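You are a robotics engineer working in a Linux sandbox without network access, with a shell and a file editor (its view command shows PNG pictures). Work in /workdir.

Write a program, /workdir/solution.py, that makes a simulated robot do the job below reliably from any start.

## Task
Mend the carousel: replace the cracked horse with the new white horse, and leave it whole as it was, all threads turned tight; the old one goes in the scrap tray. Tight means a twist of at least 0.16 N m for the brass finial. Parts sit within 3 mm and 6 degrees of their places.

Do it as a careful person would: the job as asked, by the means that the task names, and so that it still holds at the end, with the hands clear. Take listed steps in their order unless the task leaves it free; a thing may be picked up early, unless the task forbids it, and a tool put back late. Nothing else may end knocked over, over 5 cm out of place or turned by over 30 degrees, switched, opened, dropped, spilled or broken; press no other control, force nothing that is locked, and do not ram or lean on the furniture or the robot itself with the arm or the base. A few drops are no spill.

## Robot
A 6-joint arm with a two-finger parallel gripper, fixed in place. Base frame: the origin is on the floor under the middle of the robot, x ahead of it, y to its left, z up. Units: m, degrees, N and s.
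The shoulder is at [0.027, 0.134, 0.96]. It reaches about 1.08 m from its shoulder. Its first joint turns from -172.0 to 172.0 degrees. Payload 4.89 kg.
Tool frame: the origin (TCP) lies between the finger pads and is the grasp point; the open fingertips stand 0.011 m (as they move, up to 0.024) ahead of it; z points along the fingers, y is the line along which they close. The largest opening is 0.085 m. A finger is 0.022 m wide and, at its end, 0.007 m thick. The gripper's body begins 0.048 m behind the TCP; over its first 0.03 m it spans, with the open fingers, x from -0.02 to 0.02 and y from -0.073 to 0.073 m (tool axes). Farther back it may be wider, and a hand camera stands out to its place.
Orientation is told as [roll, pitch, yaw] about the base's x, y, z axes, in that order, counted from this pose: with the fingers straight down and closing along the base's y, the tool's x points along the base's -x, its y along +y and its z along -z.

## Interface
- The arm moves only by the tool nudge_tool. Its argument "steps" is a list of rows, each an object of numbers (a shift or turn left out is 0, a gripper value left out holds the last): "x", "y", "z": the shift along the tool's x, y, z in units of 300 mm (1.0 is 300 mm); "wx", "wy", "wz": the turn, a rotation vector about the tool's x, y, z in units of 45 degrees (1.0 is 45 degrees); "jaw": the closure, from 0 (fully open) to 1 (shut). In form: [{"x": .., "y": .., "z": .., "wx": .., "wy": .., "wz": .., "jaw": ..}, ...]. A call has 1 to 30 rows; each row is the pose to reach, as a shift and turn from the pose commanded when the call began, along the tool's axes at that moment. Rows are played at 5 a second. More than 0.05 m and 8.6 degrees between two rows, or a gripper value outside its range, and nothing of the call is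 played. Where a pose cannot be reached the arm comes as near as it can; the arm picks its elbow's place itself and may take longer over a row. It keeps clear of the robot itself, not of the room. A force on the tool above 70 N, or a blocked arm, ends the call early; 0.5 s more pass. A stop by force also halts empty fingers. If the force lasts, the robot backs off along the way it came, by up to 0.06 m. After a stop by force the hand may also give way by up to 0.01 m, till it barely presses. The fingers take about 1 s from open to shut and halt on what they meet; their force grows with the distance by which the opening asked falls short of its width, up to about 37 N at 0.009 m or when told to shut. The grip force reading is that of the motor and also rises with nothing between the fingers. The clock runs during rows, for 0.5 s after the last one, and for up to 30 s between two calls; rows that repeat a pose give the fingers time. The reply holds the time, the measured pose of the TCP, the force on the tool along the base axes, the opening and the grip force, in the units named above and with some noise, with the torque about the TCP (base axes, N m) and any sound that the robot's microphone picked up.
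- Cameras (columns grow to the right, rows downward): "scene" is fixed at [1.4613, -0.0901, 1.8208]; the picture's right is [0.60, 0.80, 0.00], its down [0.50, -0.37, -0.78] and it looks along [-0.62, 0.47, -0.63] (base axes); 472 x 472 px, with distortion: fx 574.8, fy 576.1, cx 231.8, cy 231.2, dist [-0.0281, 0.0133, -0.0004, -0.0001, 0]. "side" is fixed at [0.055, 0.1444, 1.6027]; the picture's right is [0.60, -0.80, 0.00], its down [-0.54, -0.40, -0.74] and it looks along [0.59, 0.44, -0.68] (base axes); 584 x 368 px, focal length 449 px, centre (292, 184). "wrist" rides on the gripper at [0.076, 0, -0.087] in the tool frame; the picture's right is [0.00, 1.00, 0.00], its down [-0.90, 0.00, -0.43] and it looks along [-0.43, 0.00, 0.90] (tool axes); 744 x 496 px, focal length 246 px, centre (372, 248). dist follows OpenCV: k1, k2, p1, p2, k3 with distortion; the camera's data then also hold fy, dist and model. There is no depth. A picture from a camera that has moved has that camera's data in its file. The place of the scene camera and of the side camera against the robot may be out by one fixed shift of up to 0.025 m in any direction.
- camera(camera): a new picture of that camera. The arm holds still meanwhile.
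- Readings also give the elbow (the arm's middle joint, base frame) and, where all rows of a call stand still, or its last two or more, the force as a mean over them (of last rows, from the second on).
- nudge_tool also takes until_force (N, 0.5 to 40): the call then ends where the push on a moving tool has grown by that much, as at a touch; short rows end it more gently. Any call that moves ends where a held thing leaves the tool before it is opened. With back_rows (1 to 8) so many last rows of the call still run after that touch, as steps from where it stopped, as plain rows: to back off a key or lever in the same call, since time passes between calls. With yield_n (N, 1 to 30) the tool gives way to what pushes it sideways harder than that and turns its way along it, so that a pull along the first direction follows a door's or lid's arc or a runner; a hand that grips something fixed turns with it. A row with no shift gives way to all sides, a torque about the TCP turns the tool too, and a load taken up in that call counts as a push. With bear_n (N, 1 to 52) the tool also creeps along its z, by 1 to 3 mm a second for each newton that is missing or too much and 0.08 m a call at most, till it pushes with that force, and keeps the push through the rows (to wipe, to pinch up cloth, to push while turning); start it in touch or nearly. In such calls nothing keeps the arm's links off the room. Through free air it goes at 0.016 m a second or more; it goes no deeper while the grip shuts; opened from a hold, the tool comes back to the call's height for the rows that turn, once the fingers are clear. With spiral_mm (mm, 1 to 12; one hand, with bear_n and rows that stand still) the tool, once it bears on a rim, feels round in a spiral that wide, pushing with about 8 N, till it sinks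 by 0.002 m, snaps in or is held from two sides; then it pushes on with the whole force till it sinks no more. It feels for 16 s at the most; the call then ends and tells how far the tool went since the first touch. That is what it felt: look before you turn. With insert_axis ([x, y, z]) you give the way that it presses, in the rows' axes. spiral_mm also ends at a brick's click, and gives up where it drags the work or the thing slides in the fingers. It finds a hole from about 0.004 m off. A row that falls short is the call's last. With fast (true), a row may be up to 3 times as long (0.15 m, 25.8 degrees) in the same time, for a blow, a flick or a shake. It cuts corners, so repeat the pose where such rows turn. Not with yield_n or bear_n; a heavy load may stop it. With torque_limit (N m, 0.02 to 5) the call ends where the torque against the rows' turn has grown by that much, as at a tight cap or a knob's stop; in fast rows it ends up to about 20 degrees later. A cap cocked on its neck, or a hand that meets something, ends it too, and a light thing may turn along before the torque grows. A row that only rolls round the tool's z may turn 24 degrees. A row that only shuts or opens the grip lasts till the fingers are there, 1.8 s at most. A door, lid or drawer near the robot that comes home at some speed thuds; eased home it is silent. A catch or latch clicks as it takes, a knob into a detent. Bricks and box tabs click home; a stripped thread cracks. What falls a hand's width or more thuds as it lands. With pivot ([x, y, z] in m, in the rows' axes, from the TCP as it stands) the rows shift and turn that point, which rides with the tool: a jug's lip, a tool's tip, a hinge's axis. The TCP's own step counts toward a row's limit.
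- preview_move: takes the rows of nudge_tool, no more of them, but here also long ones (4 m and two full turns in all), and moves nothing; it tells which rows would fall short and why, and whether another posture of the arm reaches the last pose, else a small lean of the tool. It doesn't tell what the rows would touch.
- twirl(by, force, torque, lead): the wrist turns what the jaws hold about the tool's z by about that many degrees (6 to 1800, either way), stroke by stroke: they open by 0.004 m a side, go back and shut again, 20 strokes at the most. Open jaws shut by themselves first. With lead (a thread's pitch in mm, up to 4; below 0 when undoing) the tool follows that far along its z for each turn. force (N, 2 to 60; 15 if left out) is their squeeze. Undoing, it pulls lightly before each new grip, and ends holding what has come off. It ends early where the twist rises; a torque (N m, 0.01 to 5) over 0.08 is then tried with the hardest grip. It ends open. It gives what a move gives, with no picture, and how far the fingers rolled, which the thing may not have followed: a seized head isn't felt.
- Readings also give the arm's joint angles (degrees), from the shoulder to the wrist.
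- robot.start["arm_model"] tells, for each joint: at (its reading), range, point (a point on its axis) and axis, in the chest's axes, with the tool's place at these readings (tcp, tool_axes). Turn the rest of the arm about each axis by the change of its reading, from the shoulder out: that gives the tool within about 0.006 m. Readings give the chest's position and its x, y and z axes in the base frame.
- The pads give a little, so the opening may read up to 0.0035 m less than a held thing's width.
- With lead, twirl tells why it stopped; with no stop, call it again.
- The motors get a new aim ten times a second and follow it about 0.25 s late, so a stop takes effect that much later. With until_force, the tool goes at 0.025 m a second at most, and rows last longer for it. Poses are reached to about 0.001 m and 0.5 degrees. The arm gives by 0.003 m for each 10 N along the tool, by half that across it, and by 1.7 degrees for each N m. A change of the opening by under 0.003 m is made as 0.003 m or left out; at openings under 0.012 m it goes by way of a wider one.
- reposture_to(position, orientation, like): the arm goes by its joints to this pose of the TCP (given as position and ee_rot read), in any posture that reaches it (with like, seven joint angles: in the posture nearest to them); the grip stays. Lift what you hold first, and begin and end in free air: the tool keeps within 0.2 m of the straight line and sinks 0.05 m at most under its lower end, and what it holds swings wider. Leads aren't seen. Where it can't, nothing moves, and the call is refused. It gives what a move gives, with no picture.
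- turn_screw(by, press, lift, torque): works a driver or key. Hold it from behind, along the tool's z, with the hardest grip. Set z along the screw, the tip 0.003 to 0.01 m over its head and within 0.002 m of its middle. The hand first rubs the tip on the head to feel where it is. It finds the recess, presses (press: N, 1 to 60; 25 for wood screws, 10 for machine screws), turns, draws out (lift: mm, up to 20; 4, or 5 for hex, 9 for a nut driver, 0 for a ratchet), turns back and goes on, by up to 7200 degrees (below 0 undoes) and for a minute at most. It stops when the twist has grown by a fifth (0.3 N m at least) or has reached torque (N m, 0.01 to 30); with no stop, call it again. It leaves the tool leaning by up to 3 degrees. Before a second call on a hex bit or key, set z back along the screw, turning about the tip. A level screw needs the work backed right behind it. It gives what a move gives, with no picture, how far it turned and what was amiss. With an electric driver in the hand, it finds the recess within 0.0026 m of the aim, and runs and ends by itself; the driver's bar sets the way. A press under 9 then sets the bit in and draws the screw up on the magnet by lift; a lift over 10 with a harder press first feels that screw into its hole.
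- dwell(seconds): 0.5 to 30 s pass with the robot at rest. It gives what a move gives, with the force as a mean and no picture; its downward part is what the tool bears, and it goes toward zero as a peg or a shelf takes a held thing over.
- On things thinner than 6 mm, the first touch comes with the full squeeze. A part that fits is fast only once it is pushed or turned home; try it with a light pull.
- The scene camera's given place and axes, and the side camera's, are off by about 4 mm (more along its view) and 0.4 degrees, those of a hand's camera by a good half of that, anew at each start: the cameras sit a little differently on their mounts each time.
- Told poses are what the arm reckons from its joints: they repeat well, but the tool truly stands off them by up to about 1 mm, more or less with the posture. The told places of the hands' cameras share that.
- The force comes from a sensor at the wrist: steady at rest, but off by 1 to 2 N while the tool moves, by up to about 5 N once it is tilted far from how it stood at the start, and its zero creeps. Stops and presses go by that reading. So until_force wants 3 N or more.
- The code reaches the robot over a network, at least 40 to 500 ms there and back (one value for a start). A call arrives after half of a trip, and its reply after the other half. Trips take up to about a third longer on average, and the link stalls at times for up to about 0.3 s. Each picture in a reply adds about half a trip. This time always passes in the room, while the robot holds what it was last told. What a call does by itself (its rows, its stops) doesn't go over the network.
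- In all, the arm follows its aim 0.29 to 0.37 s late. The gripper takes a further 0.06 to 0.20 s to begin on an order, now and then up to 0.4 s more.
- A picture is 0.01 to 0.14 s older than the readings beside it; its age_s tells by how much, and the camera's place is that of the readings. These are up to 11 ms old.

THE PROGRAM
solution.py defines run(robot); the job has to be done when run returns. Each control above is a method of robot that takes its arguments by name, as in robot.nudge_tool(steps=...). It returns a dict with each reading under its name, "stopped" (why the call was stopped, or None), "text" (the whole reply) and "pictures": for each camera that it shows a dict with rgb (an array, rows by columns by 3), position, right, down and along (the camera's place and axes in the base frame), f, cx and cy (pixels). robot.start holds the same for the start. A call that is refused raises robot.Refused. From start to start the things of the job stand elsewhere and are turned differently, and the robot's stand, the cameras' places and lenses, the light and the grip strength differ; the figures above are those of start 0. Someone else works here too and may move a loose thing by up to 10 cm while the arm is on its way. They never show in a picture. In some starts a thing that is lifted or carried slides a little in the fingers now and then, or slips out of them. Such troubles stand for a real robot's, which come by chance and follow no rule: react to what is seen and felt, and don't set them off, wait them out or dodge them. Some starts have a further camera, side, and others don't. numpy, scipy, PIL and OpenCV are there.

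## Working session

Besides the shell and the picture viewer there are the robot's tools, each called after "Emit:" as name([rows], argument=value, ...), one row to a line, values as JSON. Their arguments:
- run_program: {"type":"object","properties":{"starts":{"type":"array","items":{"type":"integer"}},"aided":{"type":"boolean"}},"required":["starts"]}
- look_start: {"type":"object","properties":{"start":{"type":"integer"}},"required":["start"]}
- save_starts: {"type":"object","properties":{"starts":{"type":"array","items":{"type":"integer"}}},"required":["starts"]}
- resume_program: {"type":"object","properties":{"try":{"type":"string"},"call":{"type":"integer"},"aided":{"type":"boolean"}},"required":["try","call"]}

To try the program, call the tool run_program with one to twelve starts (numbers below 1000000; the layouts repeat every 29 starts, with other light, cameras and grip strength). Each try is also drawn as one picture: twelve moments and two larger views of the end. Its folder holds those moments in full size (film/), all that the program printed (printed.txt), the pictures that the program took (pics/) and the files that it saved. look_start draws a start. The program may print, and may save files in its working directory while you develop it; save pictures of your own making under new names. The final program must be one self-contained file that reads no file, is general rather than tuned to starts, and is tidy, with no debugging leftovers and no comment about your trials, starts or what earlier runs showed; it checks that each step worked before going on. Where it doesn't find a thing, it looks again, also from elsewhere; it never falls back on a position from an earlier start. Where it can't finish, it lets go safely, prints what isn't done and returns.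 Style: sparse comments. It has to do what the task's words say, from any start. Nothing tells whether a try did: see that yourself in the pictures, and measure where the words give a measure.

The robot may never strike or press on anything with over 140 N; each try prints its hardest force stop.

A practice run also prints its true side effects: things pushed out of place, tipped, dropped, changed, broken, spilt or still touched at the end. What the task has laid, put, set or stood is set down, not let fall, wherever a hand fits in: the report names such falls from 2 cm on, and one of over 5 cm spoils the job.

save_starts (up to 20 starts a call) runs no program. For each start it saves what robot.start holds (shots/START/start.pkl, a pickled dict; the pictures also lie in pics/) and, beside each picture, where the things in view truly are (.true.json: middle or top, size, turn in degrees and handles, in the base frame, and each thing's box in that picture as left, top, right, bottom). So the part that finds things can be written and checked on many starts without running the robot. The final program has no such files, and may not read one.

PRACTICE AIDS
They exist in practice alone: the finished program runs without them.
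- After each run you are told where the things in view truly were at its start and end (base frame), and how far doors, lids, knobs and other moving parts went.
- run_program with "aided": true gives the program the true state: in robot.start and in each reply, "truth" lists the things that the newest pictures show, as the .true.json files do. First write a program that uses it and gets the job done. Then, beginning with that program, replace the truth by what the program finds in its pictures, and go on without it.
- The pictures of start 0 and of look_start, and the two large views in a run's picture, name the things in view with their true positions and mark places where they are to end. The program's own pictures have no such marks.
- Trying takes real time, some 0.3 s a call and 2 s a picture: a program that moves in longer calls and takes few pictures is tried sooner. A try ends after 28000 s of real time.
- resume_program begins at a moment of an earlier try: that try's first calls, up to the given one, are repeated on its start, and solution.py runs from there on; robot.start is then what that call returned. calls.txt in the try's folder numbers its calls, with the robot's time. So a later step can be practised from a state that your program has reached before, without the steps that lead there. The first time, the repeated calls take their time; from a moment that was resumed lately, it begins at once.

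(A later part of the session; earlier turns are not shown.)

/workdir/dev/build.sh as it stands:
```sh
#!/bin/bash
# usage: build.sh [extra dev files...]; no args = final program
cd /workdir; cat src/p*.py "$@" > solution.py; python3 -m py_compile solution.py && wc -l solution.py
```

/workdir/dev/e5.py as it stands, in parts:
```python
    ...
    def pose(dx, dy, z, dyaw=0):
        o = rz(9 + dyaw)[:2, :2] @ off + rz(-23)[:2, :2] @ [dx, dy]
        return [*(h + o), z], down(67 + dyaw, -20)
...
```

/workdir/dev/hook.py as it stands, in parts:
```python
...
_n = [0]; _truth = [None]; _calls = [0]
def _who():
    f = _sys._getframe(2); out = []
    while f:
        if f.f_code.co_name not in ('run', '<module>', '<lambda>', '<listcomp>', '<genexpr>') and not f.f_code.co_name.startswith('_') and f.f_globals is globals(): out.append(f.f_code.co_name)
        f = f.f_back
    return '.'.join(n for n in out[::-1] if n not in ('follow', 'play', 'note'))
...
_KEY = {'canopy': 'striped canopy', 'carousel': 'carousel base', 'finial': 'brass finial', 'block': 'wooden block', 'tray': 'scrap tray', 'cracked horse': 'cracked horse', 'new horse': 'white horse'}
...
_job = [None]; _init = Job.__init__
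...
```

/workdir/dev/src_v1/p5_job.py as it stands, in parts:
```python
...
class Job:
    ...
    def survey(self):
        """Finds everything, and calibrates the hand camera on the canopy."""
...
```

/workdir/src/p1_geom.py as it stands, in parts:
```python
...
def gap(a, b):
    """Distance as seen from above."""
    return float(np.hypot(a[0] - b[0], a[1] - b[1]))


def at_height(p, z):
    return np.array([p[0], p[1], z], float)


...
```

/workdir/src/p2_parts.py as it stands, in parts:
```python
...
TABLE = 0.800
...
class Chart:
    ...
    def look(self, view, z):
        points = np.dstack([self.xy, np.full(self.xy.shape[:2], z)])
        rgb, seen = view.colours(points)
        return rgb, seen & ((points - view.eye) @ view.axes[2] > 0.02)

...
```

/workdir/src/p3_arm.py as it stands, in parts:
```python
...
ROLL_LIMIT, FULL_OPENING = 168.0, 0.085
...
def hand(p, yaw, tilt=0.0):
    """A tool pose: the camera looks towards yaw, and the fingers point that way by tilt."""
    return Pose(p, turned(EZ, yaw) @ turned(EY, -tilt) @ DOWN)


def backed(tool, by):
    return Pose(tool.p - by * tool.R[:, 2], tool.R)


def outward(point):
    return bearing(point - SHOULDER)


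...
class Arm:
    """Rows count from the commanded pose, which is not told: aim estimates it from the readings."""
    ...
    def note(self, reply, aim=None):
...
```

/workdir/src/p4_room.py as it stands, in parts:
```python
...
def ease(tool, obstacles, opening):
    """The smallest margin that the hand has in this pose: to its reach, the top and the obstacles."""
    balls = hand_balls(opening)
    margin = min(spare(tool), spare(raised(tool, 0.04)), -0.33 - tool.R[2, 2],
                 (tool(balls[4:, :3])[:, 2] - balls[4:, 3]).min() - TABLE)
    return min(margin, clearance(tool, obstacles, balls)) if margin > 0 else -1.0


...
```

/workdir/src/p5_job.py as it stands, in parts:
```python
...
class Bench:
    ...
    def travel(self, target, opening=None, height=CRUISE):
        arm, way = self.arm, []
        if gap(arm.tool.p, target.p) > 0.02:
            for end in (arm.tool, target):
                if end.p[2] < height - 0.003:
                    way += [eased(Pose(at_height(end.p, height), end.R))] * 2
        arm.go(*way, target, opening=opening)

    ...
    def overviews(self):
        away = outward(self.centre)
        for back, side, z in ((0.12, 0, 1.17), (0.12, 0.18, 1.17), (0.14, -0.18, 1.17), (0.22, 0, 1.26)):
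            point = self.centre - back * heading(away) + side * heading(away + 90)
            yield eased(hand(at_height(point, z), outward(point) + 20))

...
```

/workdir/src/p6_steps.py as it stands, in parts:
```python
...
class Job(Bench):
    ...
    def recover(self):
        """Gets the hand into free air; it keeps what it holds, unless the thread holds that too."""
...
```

```bash
cd /workdir; for s in 0 1 4 8 14; do grep -l "left the tool" runs/017_start$s/printed.txt; done; f=$(grep -l "Could not take the finial off" runs/017_start*/printed.txt); grep -B4 -A42 "Could not take the finial off" $f | cut -c1-220
```

```text
runs/017_start0/printed.txt
runs/017_start8/printed.txt
runs/017_start0/printed.txt-  #57 108.3 remove_finial.pull_test [0.5722, 0.6856, 1.0228] [0.1, -0.1, -155.7] F[-0.1, -0.3, -0.6] T-0.02 w0.0252 g37 q6 -160  
runs/017_start0/printed.txt-  #58 109.4 remove_finial.pull_test.feel [0.5722, 0.6856, 1.0229] [0.1, -0.1, -155.7] F[-0.11, -0.26, -0.78] T-0.02 w0.0252 g37 q6 -160  
runs/017_start0/printed.txt-  #59 110.5 remove_finial.pull_test [0.5723, 0.6856, 1.0208] [0.1, 0.0, -155.7] F[-0.6, -0.6, -0.2] T0.01 w0.0252 g37 q6 -160  
runs/017_start0/printed.txt-  #60 112.0 remove_finial.go [0.5728, 0.6854, 1.0336] [0.1, 0.0, -155.7] F[0.4, -1.4, 0.2] T-0.01 w0.0132 g31 q6 -160 stopped in row 5: the held thing left the tool 
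runs/017_start0/printed.txt:Could not take the finial off: stopped in row 5: the held thing left the tool; the commanded pose is now the measured one.
runs/017_start0/printed.txt-  #61 114.6 recover.feel [0.5728, 0.6854, 1.0336] [0.1, 0.0, -155.7] F[0.13, -0.95, -0.29] T0.00 w0.0132 g36 q6 -160  
runs/017_start0/printed.txt-  #62 116.3 recover.go [0.5727, 0.6855, 1.0639] [-2.8, 5.3, -155.8] F[0.0, -1.0, -1.4] T0.03 w0.0132 g37 q6 -160  
runs/017_start0/printed.txt-LOOK v06 #63 116.3 remove_finial.look [0.5727, 0.6855, 1.0639] [-2.8, 5.3, -155.8]
runs/017_start0/printed.txt-HAND finial [ 574.5  687.7 1038.4] yaw -124.0 lean 6.1 sup -1.00 moved [0. 0. 0.]  TRUE [0.574, 0.687, 1.04] yaw 178.0 tilt 4 z [1.024, 1.057]
runs/017_start0/printed.txt-  #64 122.4 remove_finial.park.carry.go [0.5029, 0.5896, 0.9765] [0.0, -0.8, 47.6] F[-0.7, -0.9, -0.2] T0.02 w0.0132 g37 q6 -5  
runs/017_start0/printed.txt-  #65 124.7 remove_finial.park.carry.go [0.4925, 0.5752, 0.851] [-0.1, -0.1, 22.9] F[0.2, -0.3, -0.5] T0.02 w0.0132 g37 q6 20  
runs/017_start0/printed.txt-LOOK v07 #66 124.7 remove_finial.park.look [0.4925, 0.5752, 0.851] [-0.1, -0.1, 22.9]
runs/017_start0/printed.txt-HAND finial [491.3 574.  816.1] yaw 54.5 lean 1.9 sup 0.85 moved [-1.1 -1.1 -9.3]  TRUE [0.493, 0.575, 0.828] yaw -3.0 tilt 1 z [0.812, 0.843]
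runs/017_start0/printed.txt-  #67 125.9 remove_finial.park.set_down.go [0.4943, 0.5768, 0.849] [0.0, 1.7, 22.9] F[-0.3, -0.5, -0.3] T0.00 w0.0132 g36 q6 19  
runs/017_start0/printed.txt-  #68 128.0 remove_finial.park.set_down.touch [0.4941, 0.5772, 0.8389] [0.0, 1.7, 22.9] F[-0.2, -0.4, 1.0] T0.02 w0.0132 g36 q6 19 stopped in row 8: TOUCH 
runs/017_start0/printed.txt-  #69 129.5 remove_finial.park.set_down.release.jaws [0.4942, 0.5772, 0.839] [0.0, 1.7, 22.9] F[-0.2, -0.23, 0.48] T0.02 w0.0415 g0 q6 19  
runs/017_start0/printed.txt-  #70 131.0 remove_finial.park.set_down.release.go [0.4958, 0.5776, 0.869] [0.0, 1.7, 22.9] F[-0.7, -0.1, 0.2] T-0.01 w0.0415 g0 q6 19  
runs/017_start0/printed.txt-LOOK v08 #71 131.0 remove_finial.look [0.4958, 0.5776, 0.869] [0.0, 1.7, 22.9]
runs/017_start0/printed.txt-SPOT finial v08 [493.6 577.  800. ] yaw 54.5 lean 0.0 sup 0.82  TRUE [0.494, 0.577, 0.815] yaw -2.0 tilt 0 z [0.8, 0.83]
runs/017_start0/printed.txt-  #72 134.6 remove_canopy.take_canopy.sight.travel.go [0.5643, 0.6732, 1.0328] [0.1, -14.9, 53.3] F[0.9, -1.7, -0.9] T0.08 w0.0456 g0 q6 -10  
runs/017_start0/printed.txt-LOOK v09 #73 134.6 remove_canopy.take_canopy.sight.look [0.5643, 0.6732, 1.0328] [0.1, -14.9, 53.3]
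runs/017_start0/printed.txt-SPOT canopy v09 [572.5 685.8 933.6] yaw 6.5 lean 0.0 sup 0.89  TRUE [0.573, 0.686, 0.961] yaw -23.0 tilt 0 z [0.934, 0.989]
runs/017_start0/printed.txt-SPOT tray v09 NOT FOUND  TRUE [0.355, 0.565, 0.804] yaw 0.0 tilt None z None
runs/017_start0/printed.txt-SPOT block v09 [720.  510.3 799.9] yaw -32.1 lean 0.0 sup 0.92  TRUE [0.722, 0.51, 0.808] yaw -32.0 tilt 0 z [0.8, 0.816]
runs/017_start0/printed.txt-  #74 136.1 remove_canopy.take_canopy.grip.settle.go [0.5665, 0.6766, 1.0179] [0.1, -14.9, 53.3] F[0.9, -2.2, -0.6] T0.09 w0.0456 g0 q6 -10  
runs/017_start0/printed.txt-  #75 137.2 remove_canopy.take_canopy.grip.settle.go [0.5666, 0.6766, 1.0179] [0.1, -14.9, 53.3] F[0.8, -2.1, -0.6] T0.08 w0.0456 g0 q6 -10  
runs/017_start0/printed.txt-  #76 138.3 remove_canopy.take_canopy.grip.settle.go [0.5664, 0.6767, 1.0179] [0.1, -14.9, 53.3] F[0.9, -2.3, -0.7] T0.09 w0.0456 g0 q6 -10  
runs/017_start0/printed.txt-  #77 140.0 remove_canopy.take_canopy.grip.touch [0.5686, 0.6811, 0.9991] [0.1, -14.9, 53.3] F[0.9, -1.9, -0.7] T0.08 w0.0456 g0 q6 -10  
runs/017_start0/printed.txt-  #78 141.5 remove_canopy.take_canopy.grip.jaws [0.5686, 0.6811, 0.9992] [0.1, -14.9, 52.9] F[1.18, -1.89, -0.54] T0.11 w0.0293 g37 q6 -9  
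runs/017_start0/printed.txt-  #79 144.0 remove_canopy.take_canopy.go [0.5685, 0.681, 1.0717] [0.2, -14.8, 52.9] F[1.0, -1.9, -3.1] T0.07 w0.0293 g36 q6 -9  
runs/017_start0/printed.txt-LOOK v10 #80 144.0 remove_canopy.look [0.5685, 0.681, 1.0717] [0.2, -14.8, 52.9]
runs/017_start0/printed.txt-HAND canopy [ 572.1  686.1 1005.8] yaw 6.4 lean 0.3 sup 0.78 moved [-0.2  0.4 -0.4]  TRUE [0.573, 0.686, 1.034] yaw -23.0 tilt 0 z [1.006, 1.061]
runs/017_start0/printed.txt-  #81 148.9 remove_canopy.park.carry.go [0.4003, 0.7496, 0.89] [-0.2, -14.9, 65.6] F[1.23, -1.82, -2.84] T0.08 w0.0293 g36 q6 -10  
runs/017_start0/printed.txt-LOOK v11 #82 148.9 remove_canopy.park.look [0.4003, 0.7496, 0.89] [-0.2, -14.9, 65.6]
runs/017_start0/printed.txt-HAND canopy [403.2 755.3 824.4] yaw 19.1 lean 0.2 sup 0.78 moved [0.1 0.  0.3]  TRUE [0.403, 0.755, 0.852] yaw -11.0 tilt 0 z [0.824, 0.88]
runs/017_start0/printed.txt-  #83 150.2 remove_canopy.park.set_down.go [0.4004, 0.7499, 0.8789] [-0.2, -14.9, 65.6] F[1.4, -1.9, -2.4] T0.12 w0.0293 g37 q6 -10  
runs/017_start0/printed.txt-  #84 152.8 remove_canopy.park.set_down.touch [0.4006, 0.7499, 0.8653] [0.1, -15.0, 65.5] F[0.4, -1.8, 0.1] T0.05 w0.0293 g36 q6 -10 stopped in row 10: TOUCH 
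runs/017_start0/printed.txt-  #85 153.8 remove_canopy.park.set_down.release.jaws [0.4006, 0.7499, 0.8654] [0.1, -15.0, 65.5] F[0.85, -1.98, -1.3] T0.07 w0.0456 g0 q6 -10  
runs/017_start0/printed.txt-  #86 155.3 remove_canopy.park.set_down.release.go [0.3966, 0.7428, 0.8943] [0.1, -15.0, 65.5] F[0.9, -2.3, -1.5] T0.08 w0.0456 g0 q6 -10  
runs/017_start0/printed.txt-LOOK v12 #87 155.3 remove_canopy.look [0.3966, 0.7428, 0.8943] [0.1, -15.0, 65.5]
runs/017_start0/printed.txt-SPOT canopy v12 [403.  755.6 799.6] yaw 19.1 lean 0.0 sup 0.84  TRUE [0.403, 0.755, 0.827] yaw -11.0 tilt 0 z [0.8, 0.855]
runs/017_start0/printed.txt-  #88 159.1 find_cracked.travel.go [0.5726, 0.6159, 1.0404] [-0.2, -19.9, 90.0] F[1.3, -1.9, -0.9] T0.10 w0.0196 g0 q6 -52  
runs/017_start0/printed.txt-LOOK v13 #89 159.1 find_cracked.look [0.5726, 0.6159, 1.0404] [-0.2, -19.9, 90.0]
runs/017_start0/printed.txt-SPOT carousel v13 [572.3 685.7 799.6] yaw -23.1 lean 0.0 sup 0.80  TRUE [0.573, 0.685, 0.899] yaw -23.0 tilt 0 z [0.8, 0.998]
runs/017_start0/printed.txt-  #90 162.3 scrap_old.in_socket.sight.travel.go [0.541, 0.6136, 0.9751] [0.0, -35.0, 67.1] F[1.9, -3.4, -2.3] T0.30 w0.0196 g0 q6 -26  
runs/017_start0/printed.txt-LOOK v14 #91 162.3 scrap_old.in_socket.sight.look [0.541, 0.6136, 0.9751] [0.0, -35.0, 67.1]
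runs/017_start0/printed.txt-SPOT carousel v14 [572.3 685.8 799.9] yaw -23.5 lean 0.0 sup 0.81  TRUE [0.573, 0.685, 0.899] yaw -23.0 tilt 0 z [0.8, 0.998]
--
runs/017_start13/printed.txt-  #65 136.4 remove_finial.go [0.4498, 0.7264, 1.0329] [-0.1, -0.3, -152.5] F[0.3, -0.3, -1.0] T-0.01 w0.0247 g40 q6 -155  
runs/017_start13/printed.txt-LOOK v06 #66 136.4 remove_finial.look [0.4498, 0.7264, 1.0329] [-0.1, -0.3, -152.5]
runs/017_start13/printed.txt-HAND finial [ 449.6  726.4 1006.9] yaw -124.2 lean 0.7 sup -1.00 moved [0. 0. 0.]  TRUE [0.449, 0.727, 1.023] yaw -165.0 tilt 1 z [1.008, 1.038]
runs/017_start13/printed.txt-  #67 140.4 remove_finial.park.carry.go [0.4275, 0.6705, 1.0274] [0.1, -0.2, 129.2] F[0.7, -0.5, 0.8] T0.00 w0.0000 g31 q6 -78 stopped in row 12: the held thing left the tool ['heard: thud']
runs/017_start13/printed.txt:Could not take the finial off: stopped in row 12: the held thing left the tool; the commanded pose is now the measured one.
runs/017_start13/printed.txt-  #68 143.2 recover.feel [0.4275, 0.6705, 1.0273] [0.1, -0.1, 129.2] F[0.3, -0.29, 0.52] T0.00 w0.0000 g31 q6 -78  
runs/017_start13/printed.txt-  #69 144.7 recover.jaws [0.4275, 0.6705, 1.0273] [0.1, -0.1, 129.2] F[0.3, -0.26, 0.58] T0.01 w0.0239 g0 q6 -78  
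runs/017_start13/printed.txt-  #70 146.8 recover.go [0.4272, 0.6707, 1.0574] [0.1, -0.1, 129.2] F[0.0, 0.2, 0.0] T-0.01 w0.0239 g0 q6 -78  
runs/017_start13/printed.txt-  #71 152.2 remove_finial.stand_finial.locate.travel.go [0.3492, 0.6549, 0.9506] [0.2, -28.0, 11.3] F[-0.3, 0.5, 0.2] T-0.01 w0.0447 g0 q6 48  
runs/017_start13/printed.txt-LOOK v07 #72 152.2 remove_finial.stand_finial.locate.look [0.3492, 0.6549, 0.9506] [0.2, -28.0, 11.3]
runs/017_start13/printed.txt-FALLEN finial v07 [412.  615.  816.3] yaw 52.0 lean 120.0 sup 0.64 tip -128 mid [404. 605. 809.]  TRUE [0.406, 0.61, 0.809] yaw 119.0 tilt 123 z [0.787, 0.831]
runs/017_start13/printed.txt-  #73 157.5 remove_finial.stand_finial.locate.travel.go [0.4035, 0.601, 0.8937] [0.0, -10.1, 60.3] F[-0.8, -0.4, 0.4] T0.00 w0.0447 g0 q6 -12  
runs/017_start13/printed.txt-LOOK v08 #74 157.5 remove_finial.stand_finial.locate.look [0.4035, 0.601, 0.8937] [0.0, -10.1, 60.3]
runs/017_start13/printed.txt-FALLEN finial v08 [408.4 605.4 800. ] yaw 0.0 lean 0.0 sup 0.92 tip 0 mid [408. 605. 815.]  TRUE [0.406, 0.61, 0.809] yaw 119.0 tilt 123 z [0.787, 0.831]
runs/017_start13/printed.txt-  #75 161.4 remove_canopy.take_canopy.sight.travel.go [0.4429, 0.7134, 1.0323] [0.0, -14.8, 61.5] F[0.2, 0.0, 0.5] T0.03 w0.0447 g0 q6 -10  
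runs/017_start13/printed.txt-LOOK v09 #76 161.4 remove_canopy.take_canopy.sight.look [0.4429, 0.7134, 1.0323] [0.0, -14.8, 61.5]
runs/017_start13/printed.txt-SPOT canopy v09 [450.1 727.1 933.1] yaw -37.2 lean 0.0 sup 0.87  TRUE [0.449, 0.727, 0.961] yaw -7.0 tilt 0 z [0.934, 0.989]
runs/017_start13/printed.txt-SPOT tray v09 NOT FOUND  TRUE [0.255, 0.565, 0.804] yaw 0.0 tilt None z None
runs/017_start13/printed.txt-SPOT block v09 [650.9 511.2 800.1] yaw -18.5 lean 0.0 sup 0.89  TRUE [0.65, 0.511, 0.808] yaw -18.0 tilt 0 z [0.8, 0.816]
runs/017_start13/printed.txt-  #77 163.5 remove_canopy.take_canopy.grip.settle.go [0.4448, 0.717, 1.0178] [0.0, -14.8, 61.5] F[0.1, -0.2, 1.1] T0.04 w0.0447 g0 q6 -10  
runs/017_start13/printed.txt-  #78 165.5 remove_canopy.take_canopy.grip.touch [0.4472, 0.7215, 0.9984] [0.0, -14.8, 62.0] F[0.0, -0.6, -0.2] T0.03 w0.0447 g0 q6 -10  
runs/017_start13/printed.txt-  #79 167.2 remove_canopy.take_canopy.grip.jaws [0.4472, 0.7215, 0.9985] [-0.1, -14.9, 62.0] F[-0.15, 0.03, 0.55] T0.01 w0.0296 g39 q6 -10  
runs/017_start13/printed.txt-  #80 170.0 remove_canopy.take_canopy.go [0.4474, 0.7214, 1.0705] [-0.1, -15.0, 62.0] F[-0.5, -0.6, -1.7] T-0.01 w0.0296 g40 q6 -10  
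runs/017_start13/printed.txt-LOOK v10 #81 170.0 remove_canopy.look [0.4474, 0.7214, 1.0705] [-0.1, -15.0, 62.0]
runs/017_start13/printed.txt-HAND canopy [ 451.   726.9 1005. ] yaw -37.4 lean 0.2 sup 0.77 moved [ 0.7 -0.2 -0.1]  TRUE [0.449, 0.727, 1.034] yaw -7.0 tilt 0 z [1.006, 1.061]
runs/017_start13/printed.txt-  #82 175.2 remove_canopy.park.carry.go [0.278, 0.7466, 0.891] [-0.1, -15.1, 73.5] F[0.5, 0.7, -1.1] T0.03 w0.0296 g40 q6 -10  
runs/017_start13/printed.txt-LOOK v11 #83 175.2 remove_canopy.park.look [0.278, 0.7466, 0.891] [-0.1, -15.1, 73.5]
runs/017_start13/printed.txt-HAND canopy [280.3 752.5 825.1] yaw -25.9 lean 0.2 sup 0.73 moved [-0.2 -0.3 -0.4]  TRUE [0.279, 0.753, 0.854] yaw 4.0 tilt 0 z [0.826, 0.882]
runs/017_start13/printed.txt-  #84 177.1 remove_canopy.park.set_down.go [0.2774, 0.746, 0.8799] [-0.1, -15.1, 73.5] F[-0.3, 0.4, -1.2] T0.01 w0.0296 g40 q6 -10  
runs/017_start13/printed.txt-  #85 180.1 remove_canopy.park.set_down.touch [0.2779, 0.7466, 0.8645] [-0.1, -15.2, 73.6] F[-0.2, -0.6, -0.2] T0.02 w0.0296 g40 q6 -10 stopped in row 11: TOUCH 
runs/017_start13/printed.txt-  #86 181.7 remove_canopy.park.set_down.release.jaws [0.2779, 0.7466, 0.8646] [0.1, -14.7, 73.5] F[-0.21, -0.31, 0.42] T0.02 w0.0460 g0 q6 -10  
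runs/017_start13/printed.txt-  #87 183.5 remove_canopy.park.set_down.release.go [0.2756, 0.7384, 0.8934] [0.1, -14.8, 73.4] F[0.0, -0.7, -0.5] T0.00 w0.0460 g0 q6 -10  
runs/017_start13/printed.txt-LOOK v12 #88 183.5 remove_canopy.look [0.2756, 0.7384, 0.8934] [0.1, -14.8, 73.4]
runs/017_start13/printed.txt-SPOT canopy v12 [280.2 752.2 799.2] yaw -26.0 lean 0.0 sup 0.84  TRUE [0.279, 0.753, 0.827] yaw 4.0 tilt 0 z [0.8, 0.855]
runs/017_start13/printed.txt-  #89 187.7 find_cracked.travel.go [0.4502, 0.6564, 1.0396] [0.2, -20.1, 89.8] F[-0.4, 0.2, 0.0] T0.00 w0.0200 g0 q6 -44  
runs/017_start13/printed.txt-LOOK v13 #90 187.7 find_cracked.look [0.4502, 0.6564, 1.0396] [0.2, -20.1, 89.8]
runs/017_start13/printed.txt-SPOT carousel v13 [450.1 726.1 799.5] yaw -7.1 lean 0.0 sup 0.82  TRUE [0.449, 0.727, 0.899] yaw -7.0 tilt 0 z [0.8, 0.998]
runs/017_start13/printed.txt-  #91 190.0 scrap_old.in_socket.sight.travel.go [0.4401, 0.6479, 0.9739] [0.0, -35.3, 82.9] F[-0.3, 0.2, 0.3] T0.00 w0.0200 g0 q6 -35  
runs/017_start13/printed.txt-LOOK v14 #92 190.0 scrap_old.in_socket.sight.look [0.4401, 0.6479, 0.9739] [0.0, -35.3, 82.9]
runs/017_start13/printed.txt-SPOT carousel v14 [450.  726.1 799. ] yaw -7.2 lean 0.0 sup 0.78  TRUE [0.449, 0.727, 0.899] yaw -7.0 tilt 0 z [0.8, 0.998]
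runs/017_start13/printed.txt-MATCH cracked horse [443.6 676.5 839.9] yaw -6.2 lean 0.2 sup 0.68 guess [443.8 676.5 840. ] yaw -7.2 lean 0.0 sup -1.00  TRUE [0.443, 0.677, 0.891] yaw -7.0 tilt 0 z [0.841, 0.942]
runs/017_start13/printed.txt-  #93 192.0 scrap_old.grip.settle.go [0.4421, 0.6563, 0.9617] [0.1, -35.2, 83.8] F[-0.4, -1.1, 0.0] T0.01 w0.0200 g0 q6 -36  
runs/017_start13/printed.txt-  #94 194.2 scrap_old.grip.touch [0.4431, 0.6678, 0.9459] [0.0, -35.2, 83.9] F[-0.2, -0.3, 0.4] T0.02 w0.0200 g0 q6 -35  
runs/017_start13/printed.txt-  #95 195.5 scrap_old.grip.settle.go [0.4432, 0.6677, 0.9459] [0.0, -35.2, 83.8] F[0.2, 0.1, 0.8] T0.04 w0.0200 g0 q6 -35  
runs/017_start13/printed.txt-  #96 196.8 scrap_old.grip.settle.go [0.4429, 0.6676, 0.9446] [0.0, -35.2, 83.8] F[0.2, -0.3, 0.5] T0.05 w0.0200 g0 q6 -35  
runs/017_start13/printed.txt-  #97 198.2 scrap_old.grip.settle.go [0.4429, 0.6676, 0.9446] [0.0, -35.2, 83.8] F[0.2, -0.7, 0.3] T0.05 w0.0200 g0 q6 -35  
runs/017_start13/printed.txt-  #98 199.9 scrap_old.grip.jaws [0.4426, 0.6678, 0.9446] [-0.3, -34.9, 84.0] F[-0.07, -0.65, 0.47] T0.07 w0.0039 g36 q6 -35  
```

```bash
cd /workdir; f=$(grep -l "Could not put the canopy" runs/017_start*/printed.txt); grep -B12 -A32 "Could not put the canopy" $f | cut -c1-220
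```

```text
LOOK v24 #131 257.3 fit_new.in_socket.sight.look [0.4896, 0.5628, 0.9748] [0.1, -35.0, 71.8]
SPOT carousel v24 [514.4 637.2 800.2] yaw -18.5 lean 0.0 sup 0.84  TRUE [0.514, 0.636, 0.899] yaw -18.0 tilt 0 z [0.8, 0.998]
MATCH new horse [498.6 590.5 841. ] yaw -18.5 lean 0.3 sup 0.77 guess [498.5 589.8 841.2] yaw -18.5 lean 0.0 sup -1.00  TRUE [0.499, 0.589, 0.891] yaw -19.0 tilt 0 z [0.841, 0.942]
  #132 261.9 close_canopy.take_canopy.sight.travel.go [0.3388, 0.6781, 0.8996] [0.1, -15.1, 67.4] F[-0.4, -0.2, -1.7] T0.02 w0.0448 g0 q6 -11  
LOOK v25 #133 261.9 close_canopy.take_canopy.sight.look [0.3388, 0.6781, 0.8996] [0.1, -15.1, 67.4]
SPOT canopy v25 [344.4 692.1 800.1] yaw 24.0 lean 0.0 sup 0.86  TRUE [0.344, 0.692, 0.827] yaw -6.0 tilt 0 z [0.8, 0.855]
SPOT tray v25 NOT FOUND  TRUE [0.305, 0.515, 0.804] yaw 0.0 tilt None z None
SPOT block v25 NOT FOUND  TRUE [0.689, 0.474, 0.808] yaw -3.0 tilt 0 z [0.8, 0.816]
  #134 264.1 close_canopy.take_canopy.grip.settle.go [0.3404, 0.6815, 0.8847] [0.1, -15.0, 67.4] F[-0.8, 0.0, -1.4] T-0.01 w0.0448 g0 q6 -11  
  #135 266.0 close_canopy.take_canopy.grip.touch [0.342, 0.686, 0.8655] [0.1, -15.1, 67.9] F[-0.8, -0.2, -0.9] T0.00 w0.0448 g0 q6 -11  
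  #136 267.7 close_canopy.take_canopy.grip.jaws [0.342, 0.686, 0.8657] [0.1, -15.1, 67.9] F[-0.78, -0.14, -0.39] T0.00 w0.0293 g36 q6 -11  
  #137 269.6 close_canopy.take_canopy.go [0.3419, 0.6868, 0.886] [0.1, -15.1, 67.9] F[-0.7, -0.1, -2.0] T0.00 w0.0000 g10 q6 -11 stopped in row 4: the held thing left the tool 
Could not put the canopy back: stopped in row 4: the held thing left the tool; the commanded pose is now the measured one.
  #138 272.4 recover.feel [0.3419, 0.6867, 0.8858] [0.1, -15.1, 67.9] F[-0.64, -0.27, -1.98] T0.00 w0.0000 g27 q6 -11  
  #139 273.9 recover.jaws [0.3419, 0.6867, 0.8859] [0.1, -15.1, 67.9] F[-0.6, -0.25, -1.95] T-0.01 w0.0239 g0 q6 -11  
  #140 275.8 recover.go [0.3418, 0.6865, 0.9158] [0.1, -15.1, 67.9] F[-1.2, -0.3, -1.9] T-0.02 w0.0239 g0 q6 -11  
  #141 277.1 close_canopy.take_canopy.sight.travel.go [0.339, 0.6794, 0.9194] [0.1, -15.1, 67.9] F[-0.5, 0.5, -1.6] T0.01 w0.0448 g0 q6 -11  
LOOK v26 #142 277.1 close_canopy.take_canopy.sight.look [0.339, 0.6794, 0.9194] [0.1, -15.1, 67.9]
SPOT canopy v26 [346.6 691.  800.3] yaw 22.8 lean 0.0 sup 0.92  TRUE [0.346, 0.69, 0.827] yaw -7.0 tilt 0 z [0.8, 0.855]
SPOT tray v26 NOT FOUND  TRUE [0.305, 0.515, 0.804] yaw 0.0 tilt None z None
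SPOT block v26 NOT FOUND  TRUE [0.689, 0.474, 0.808] yaw -3.0 tilt 0 z [0.8, 0.816]
  #143 279.5 close_canopy.take_canopy.grip.settle.go [0.3425, 0.68, 0.8856] [0.1, -15.1, 67.4] F[-0.4, -0.5, -1.4] T0.02 w0.0448 g0 q6 -11  
  #144 280.8 close_canopy.take_canopy.grip.settle.go [0.3424, 0.68, 0.8857] [0.1, -15.1, 67.4] F[-0.4, -0.4, -1.5] T0.02 w0.0448 g0 q6 -11  
  #145 282.1 close_canopy.take_canopy.grip.settle.go [0.3424, 0.6808, 0.8845] [0.1, -15.1, 67.4] F[-0.7, -0.4, -1.5] T0.01 w0.0448 g0 q6 -11  
  #146 284.1 close_canopy.take_canopy.grip.touch [0.3444, 0.6857, 0.866] [0.1, -15.1, 67.4] F[-0.6, -0.1, -1.3] T0.00 w0.0448 g0 q6 -11  
  #147 285.6 close_canopy.take_canopy.grip.jaws [0.3444, 0.6856, 0.8661] [-0.1, -14.9, 67.5] F[-0.77, 0.02, -0.9] T-0.03 w0.0288 g36 q6 -11  
  #148 287.3 close_canopy.take_canopy.go [0.3445, 0.6854, 0.8855] [-0.1, -14.8, 67.5] F[-0.5, -0.3, -3.0] T0.01 w0.0288 g36 q6 -11  
LOOK v27 #149 287.3 close_canopy.look [0.3445, 0.6854, 0.8855] [-0.1, -14.8, 67.5]
HAND canopy [346.6 690.6 819.7] yaw 22.8 lean 0.1 sup 0.75 moved [-0.1 -0.  -0. ]  TRUE [0.346, 0.69, 0.847] yaw -7.0 tilt 0 z [0.819, 0.875]
  #150 292.9 close_canopy.carry.go [0.511, 0.6329, 1.0741] [-0.1, -14.8, 56.2] F[-0.83, -0.19, -2.92] T0.00 w0.0288 g36 q6 -12  
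LOOK v28 #151 292.9 close_canopy.look [0.511, 0.6329, 1.0741] [-0.1, -14.8, 56.2]
HAND canopy [ 514.3  637.5 1008.2] yaw 11.5 lean 0.2 sup 0.77 moved [ 0.2 -0.1 -0.1]  TRUE [0.514, 0.637, 1.036] yaw -18.0 tilt 0 z [1.008, 1.063]
  #152 294.9 close_canopy.seat.settle.go [0.5109, 0.633, 1.0576] [-0.1, -14.8, 56.2] F[-0.7, -0.5, -2.9] T0.02 w0.0288 g35 q6 -12  
  #153 296.2 close_canopy.seat.settle.go [0.511, 0.633, 1.0576] [-0.1, -14.8, 56.2] F[-0.8, -0.2, -2.9] T0.01 w0.0288 g36 q6 -12  
  #154 297.5 close_canopy.seat.settle.go [0.5112, 0.6322, 1.0571] [-0.1, -14.8, 56.2] F[-0.9, 0.1, -2.7] T0.00 w0.0288 g35 q6 -12  
  #155 298.8 close_canopy.seat.feel [0.5112, 0.6322, 1.0571] [-0.1, -14.8, 56.2] F[-0.8, 0.09, -2.79] T0.02 w0.0288 g36 q6 -12  
  #156 305.7 close_canopy.seat.touch [0.5111, 0.6328, 1.0001] [-0.1, -14.8, 56.2] F[-0.9, 0.0, -2.5] T0.00 w0.0288 g36 q6 -12  
  #157 307.1 close_canopy.seat.touch [0.511, 0.6328, 1.0001] [-0.3, -15.1, 56.3] F[-1.1, 0.3, -1.4] T-0.02 w0.0288 g36 q6 -12 stopped in row 3: TOUCH 
  #158 308.4 close_canopy.seat.feel [0.511, 0.6328, 1.0001] [-0.3, -15.1, 56.3] F[-0.88, 0.16, -1.43] T-0.01 w0.0288 g36 q6 -12  
  #159 309.9 close_canopy.release.jaws [0.511, 0.6328, 1.0001] [-0.3, -15.1, 56.3] F[-1.04, 0.12, -1.46] T-0.02 w0.0456 g0 q6 -12  
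  #160 311.4 close_canopy.release.go [0.5065, 0.6262, 1.0293] [-0.3, -15.1, 56.3] F[-0.9, -0.4, -1.5] T0.01 w0.0456 g0 q6 -12  
LOOK v29 #161 311.4 close_canopy.look [0.5065, 0.6262, 1.0293] [-0.3, -15.1, 56.3]
SPOT canopy v29 [514.3 637.4 934. ] yaw 11.4 lean 0.0 sup 0.87  TRUE [0.514, 0.637, 0.961] yaw -18.0 tilt 0 z [0.934, 0.989]
  #162 315.8 screw_on.start_thread.stand_finial.locate.travel.go [0.3682, 0.5076, 0.95] [-0.1, -28.0, 2.9] F[-0.5, 0.2, -1.6] T0.02 w0.0456 g0 q6 48  
LOOK v30 #163 315.8 screw_on.start_thread.stand_finial.locate.look [0.3682, 0.5076, 0.95] [-0.1, -28.0, 2.9]
```

```bash
cd /workdir; cat > dev/inject.py <<'E'


# ======== dev: injected drops
import random as _random
_plan = {}      # part name -> list of row counts (None = no drop), one entry per lift
_left = [None, None]
_play = Arm.play
_rng = _random.Random()
def _play2(self, moves, opening=None, **options):
    job = _job[0]; who = _who()
    part = job.held if job else None
    free = part is not None and not (part is job.finial and job.threaded) and not any(k in who for k in ('roll', 'pull_test', 'jaws', 'regrip', 'release', 'grip.', 'touch', 'settle'))
    if part is None: _left[:] = None, None
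    if free and _left[1] is not part:
        plan = _plan.get(part.name) or [None]
        _left[:] = plan.pop(0), part
    if free and _left[0] is not None:
        if _left[0] >= len(moves) - 1: _left[0] -= len(moves) - 1
        else:
            k = _left[0]; _left[0] = None
            scale = np.repeat([0.3, 45.0], 3)
            rows = [dict(zip(('x', 'y', 'z', 'wx', 'wy', 'wz'), (m / scale).tolist())) for m in moves[:k + 3]]
            for r in rows[k:]: r['jaw'] = 1 - (self.width + 0.005) / FULL_OPENING
            r = self.robot.nudge_tool(steps=rows); _calls[0] += 1
            print('INJECT', part.name, 'row', k, 'of', len(moves), who, r['position'], r['text'].count('thud'))
            r = self.robot.nudge_tool(steps=[{'jaw': 1.0}])
            r['stopped'] = 'injected: the held thing left the tool'
            self.note(r); return True
    return _play(self, moves, opening, **options)
Arm.play = _play2
E
cat > dev/collect.py <<'E'


def _collect(job, part):
    arm = job.arm
    with suppress(Trouble): job.recover()
    if job.held: print('STILL HELD'); return False
    last = at_height(part.pose.p, TABLE)
    job.travel(next(job.overviews()), 0.045); job.look()
    def true():
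        c = [t for t in _truth[0] or [] if t['name'] == _KEY[part.name]]
        if part is job.new: c = [t for t in c if t['tilt'] > 3 or gap(t['centre'], job.centre) > 0.06] 
        return c[0] if c else None
    t = true()
    for st in list(job.overviews())[1:]:
        if t: break
        job.travel(st); job.look(); t = true()
    print('RESULT', part.name, 'last', np.round(part.pose.p, 3), 'centre', np.round(job.centre, 3), 'tray', np.round(job.tray.pose.p, 3), t)
    if not t or t['centre'][2] < 0.79: return True
    p = np.array(t['centre']); far = 0.2 if part is job.canopy else 0.1
    obstacles = job.obstacles()
    for swing in (0, 70, -70):
        for d, tilt in ((far, 10), (far, 28), (far, -10), (far + 0.05, 10), (far + 0.1, 10), (far + 0.14, 20)):
            st = backed(hand(p, outward(p) + swing, tilt), d)
            if ease(st, obstacles, 0.045) > 0.004:
                with suppress(Trouble):
                    job.travel(st, 0.045); job.look(); print('DATA', part.name, 'v%02d' % (_n[0] - 1))
                break
    return True
def run(robot):
    _rng.seed(str(robot.start['position']) + str(robot.start['pictures']['wrist']['rgb'][:4].sum()) + 'a')
    job = Job(robot)
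    job.survey()
    _plan.update({'finial': [_rng.randint(1, 24)], 'canopy': [None, _rng.randint(4, 18)], 'cracked horse': [_rng.randint(2, 22)], 'new horse': [_rng.randint(2, 26)]})
    print('PLAN', _plan)
    for step, part in ((job.remove_finial, job.finial), (job.remove_canopy, job.canopy), (job.find_cracked, None), (job.scrap_old, job.old), (job.fit_new, job.new), (job.close_canopy, job.canopy)):
        for _ in range(3):
            try:
                step(); break
            except Trouble as e:
                print('TROUBLE', step.__name__, e)
                if 'left the tool' in str(e) and _collect(job, part) and step != job.remove_canopy: break
                with suppress(Trouble): job.recover()
    print(' ' * 1500)
E
dev/build.sh dev/hook.py dev/inject.py dev/collect.py
```

```text
1772 solution.py
```

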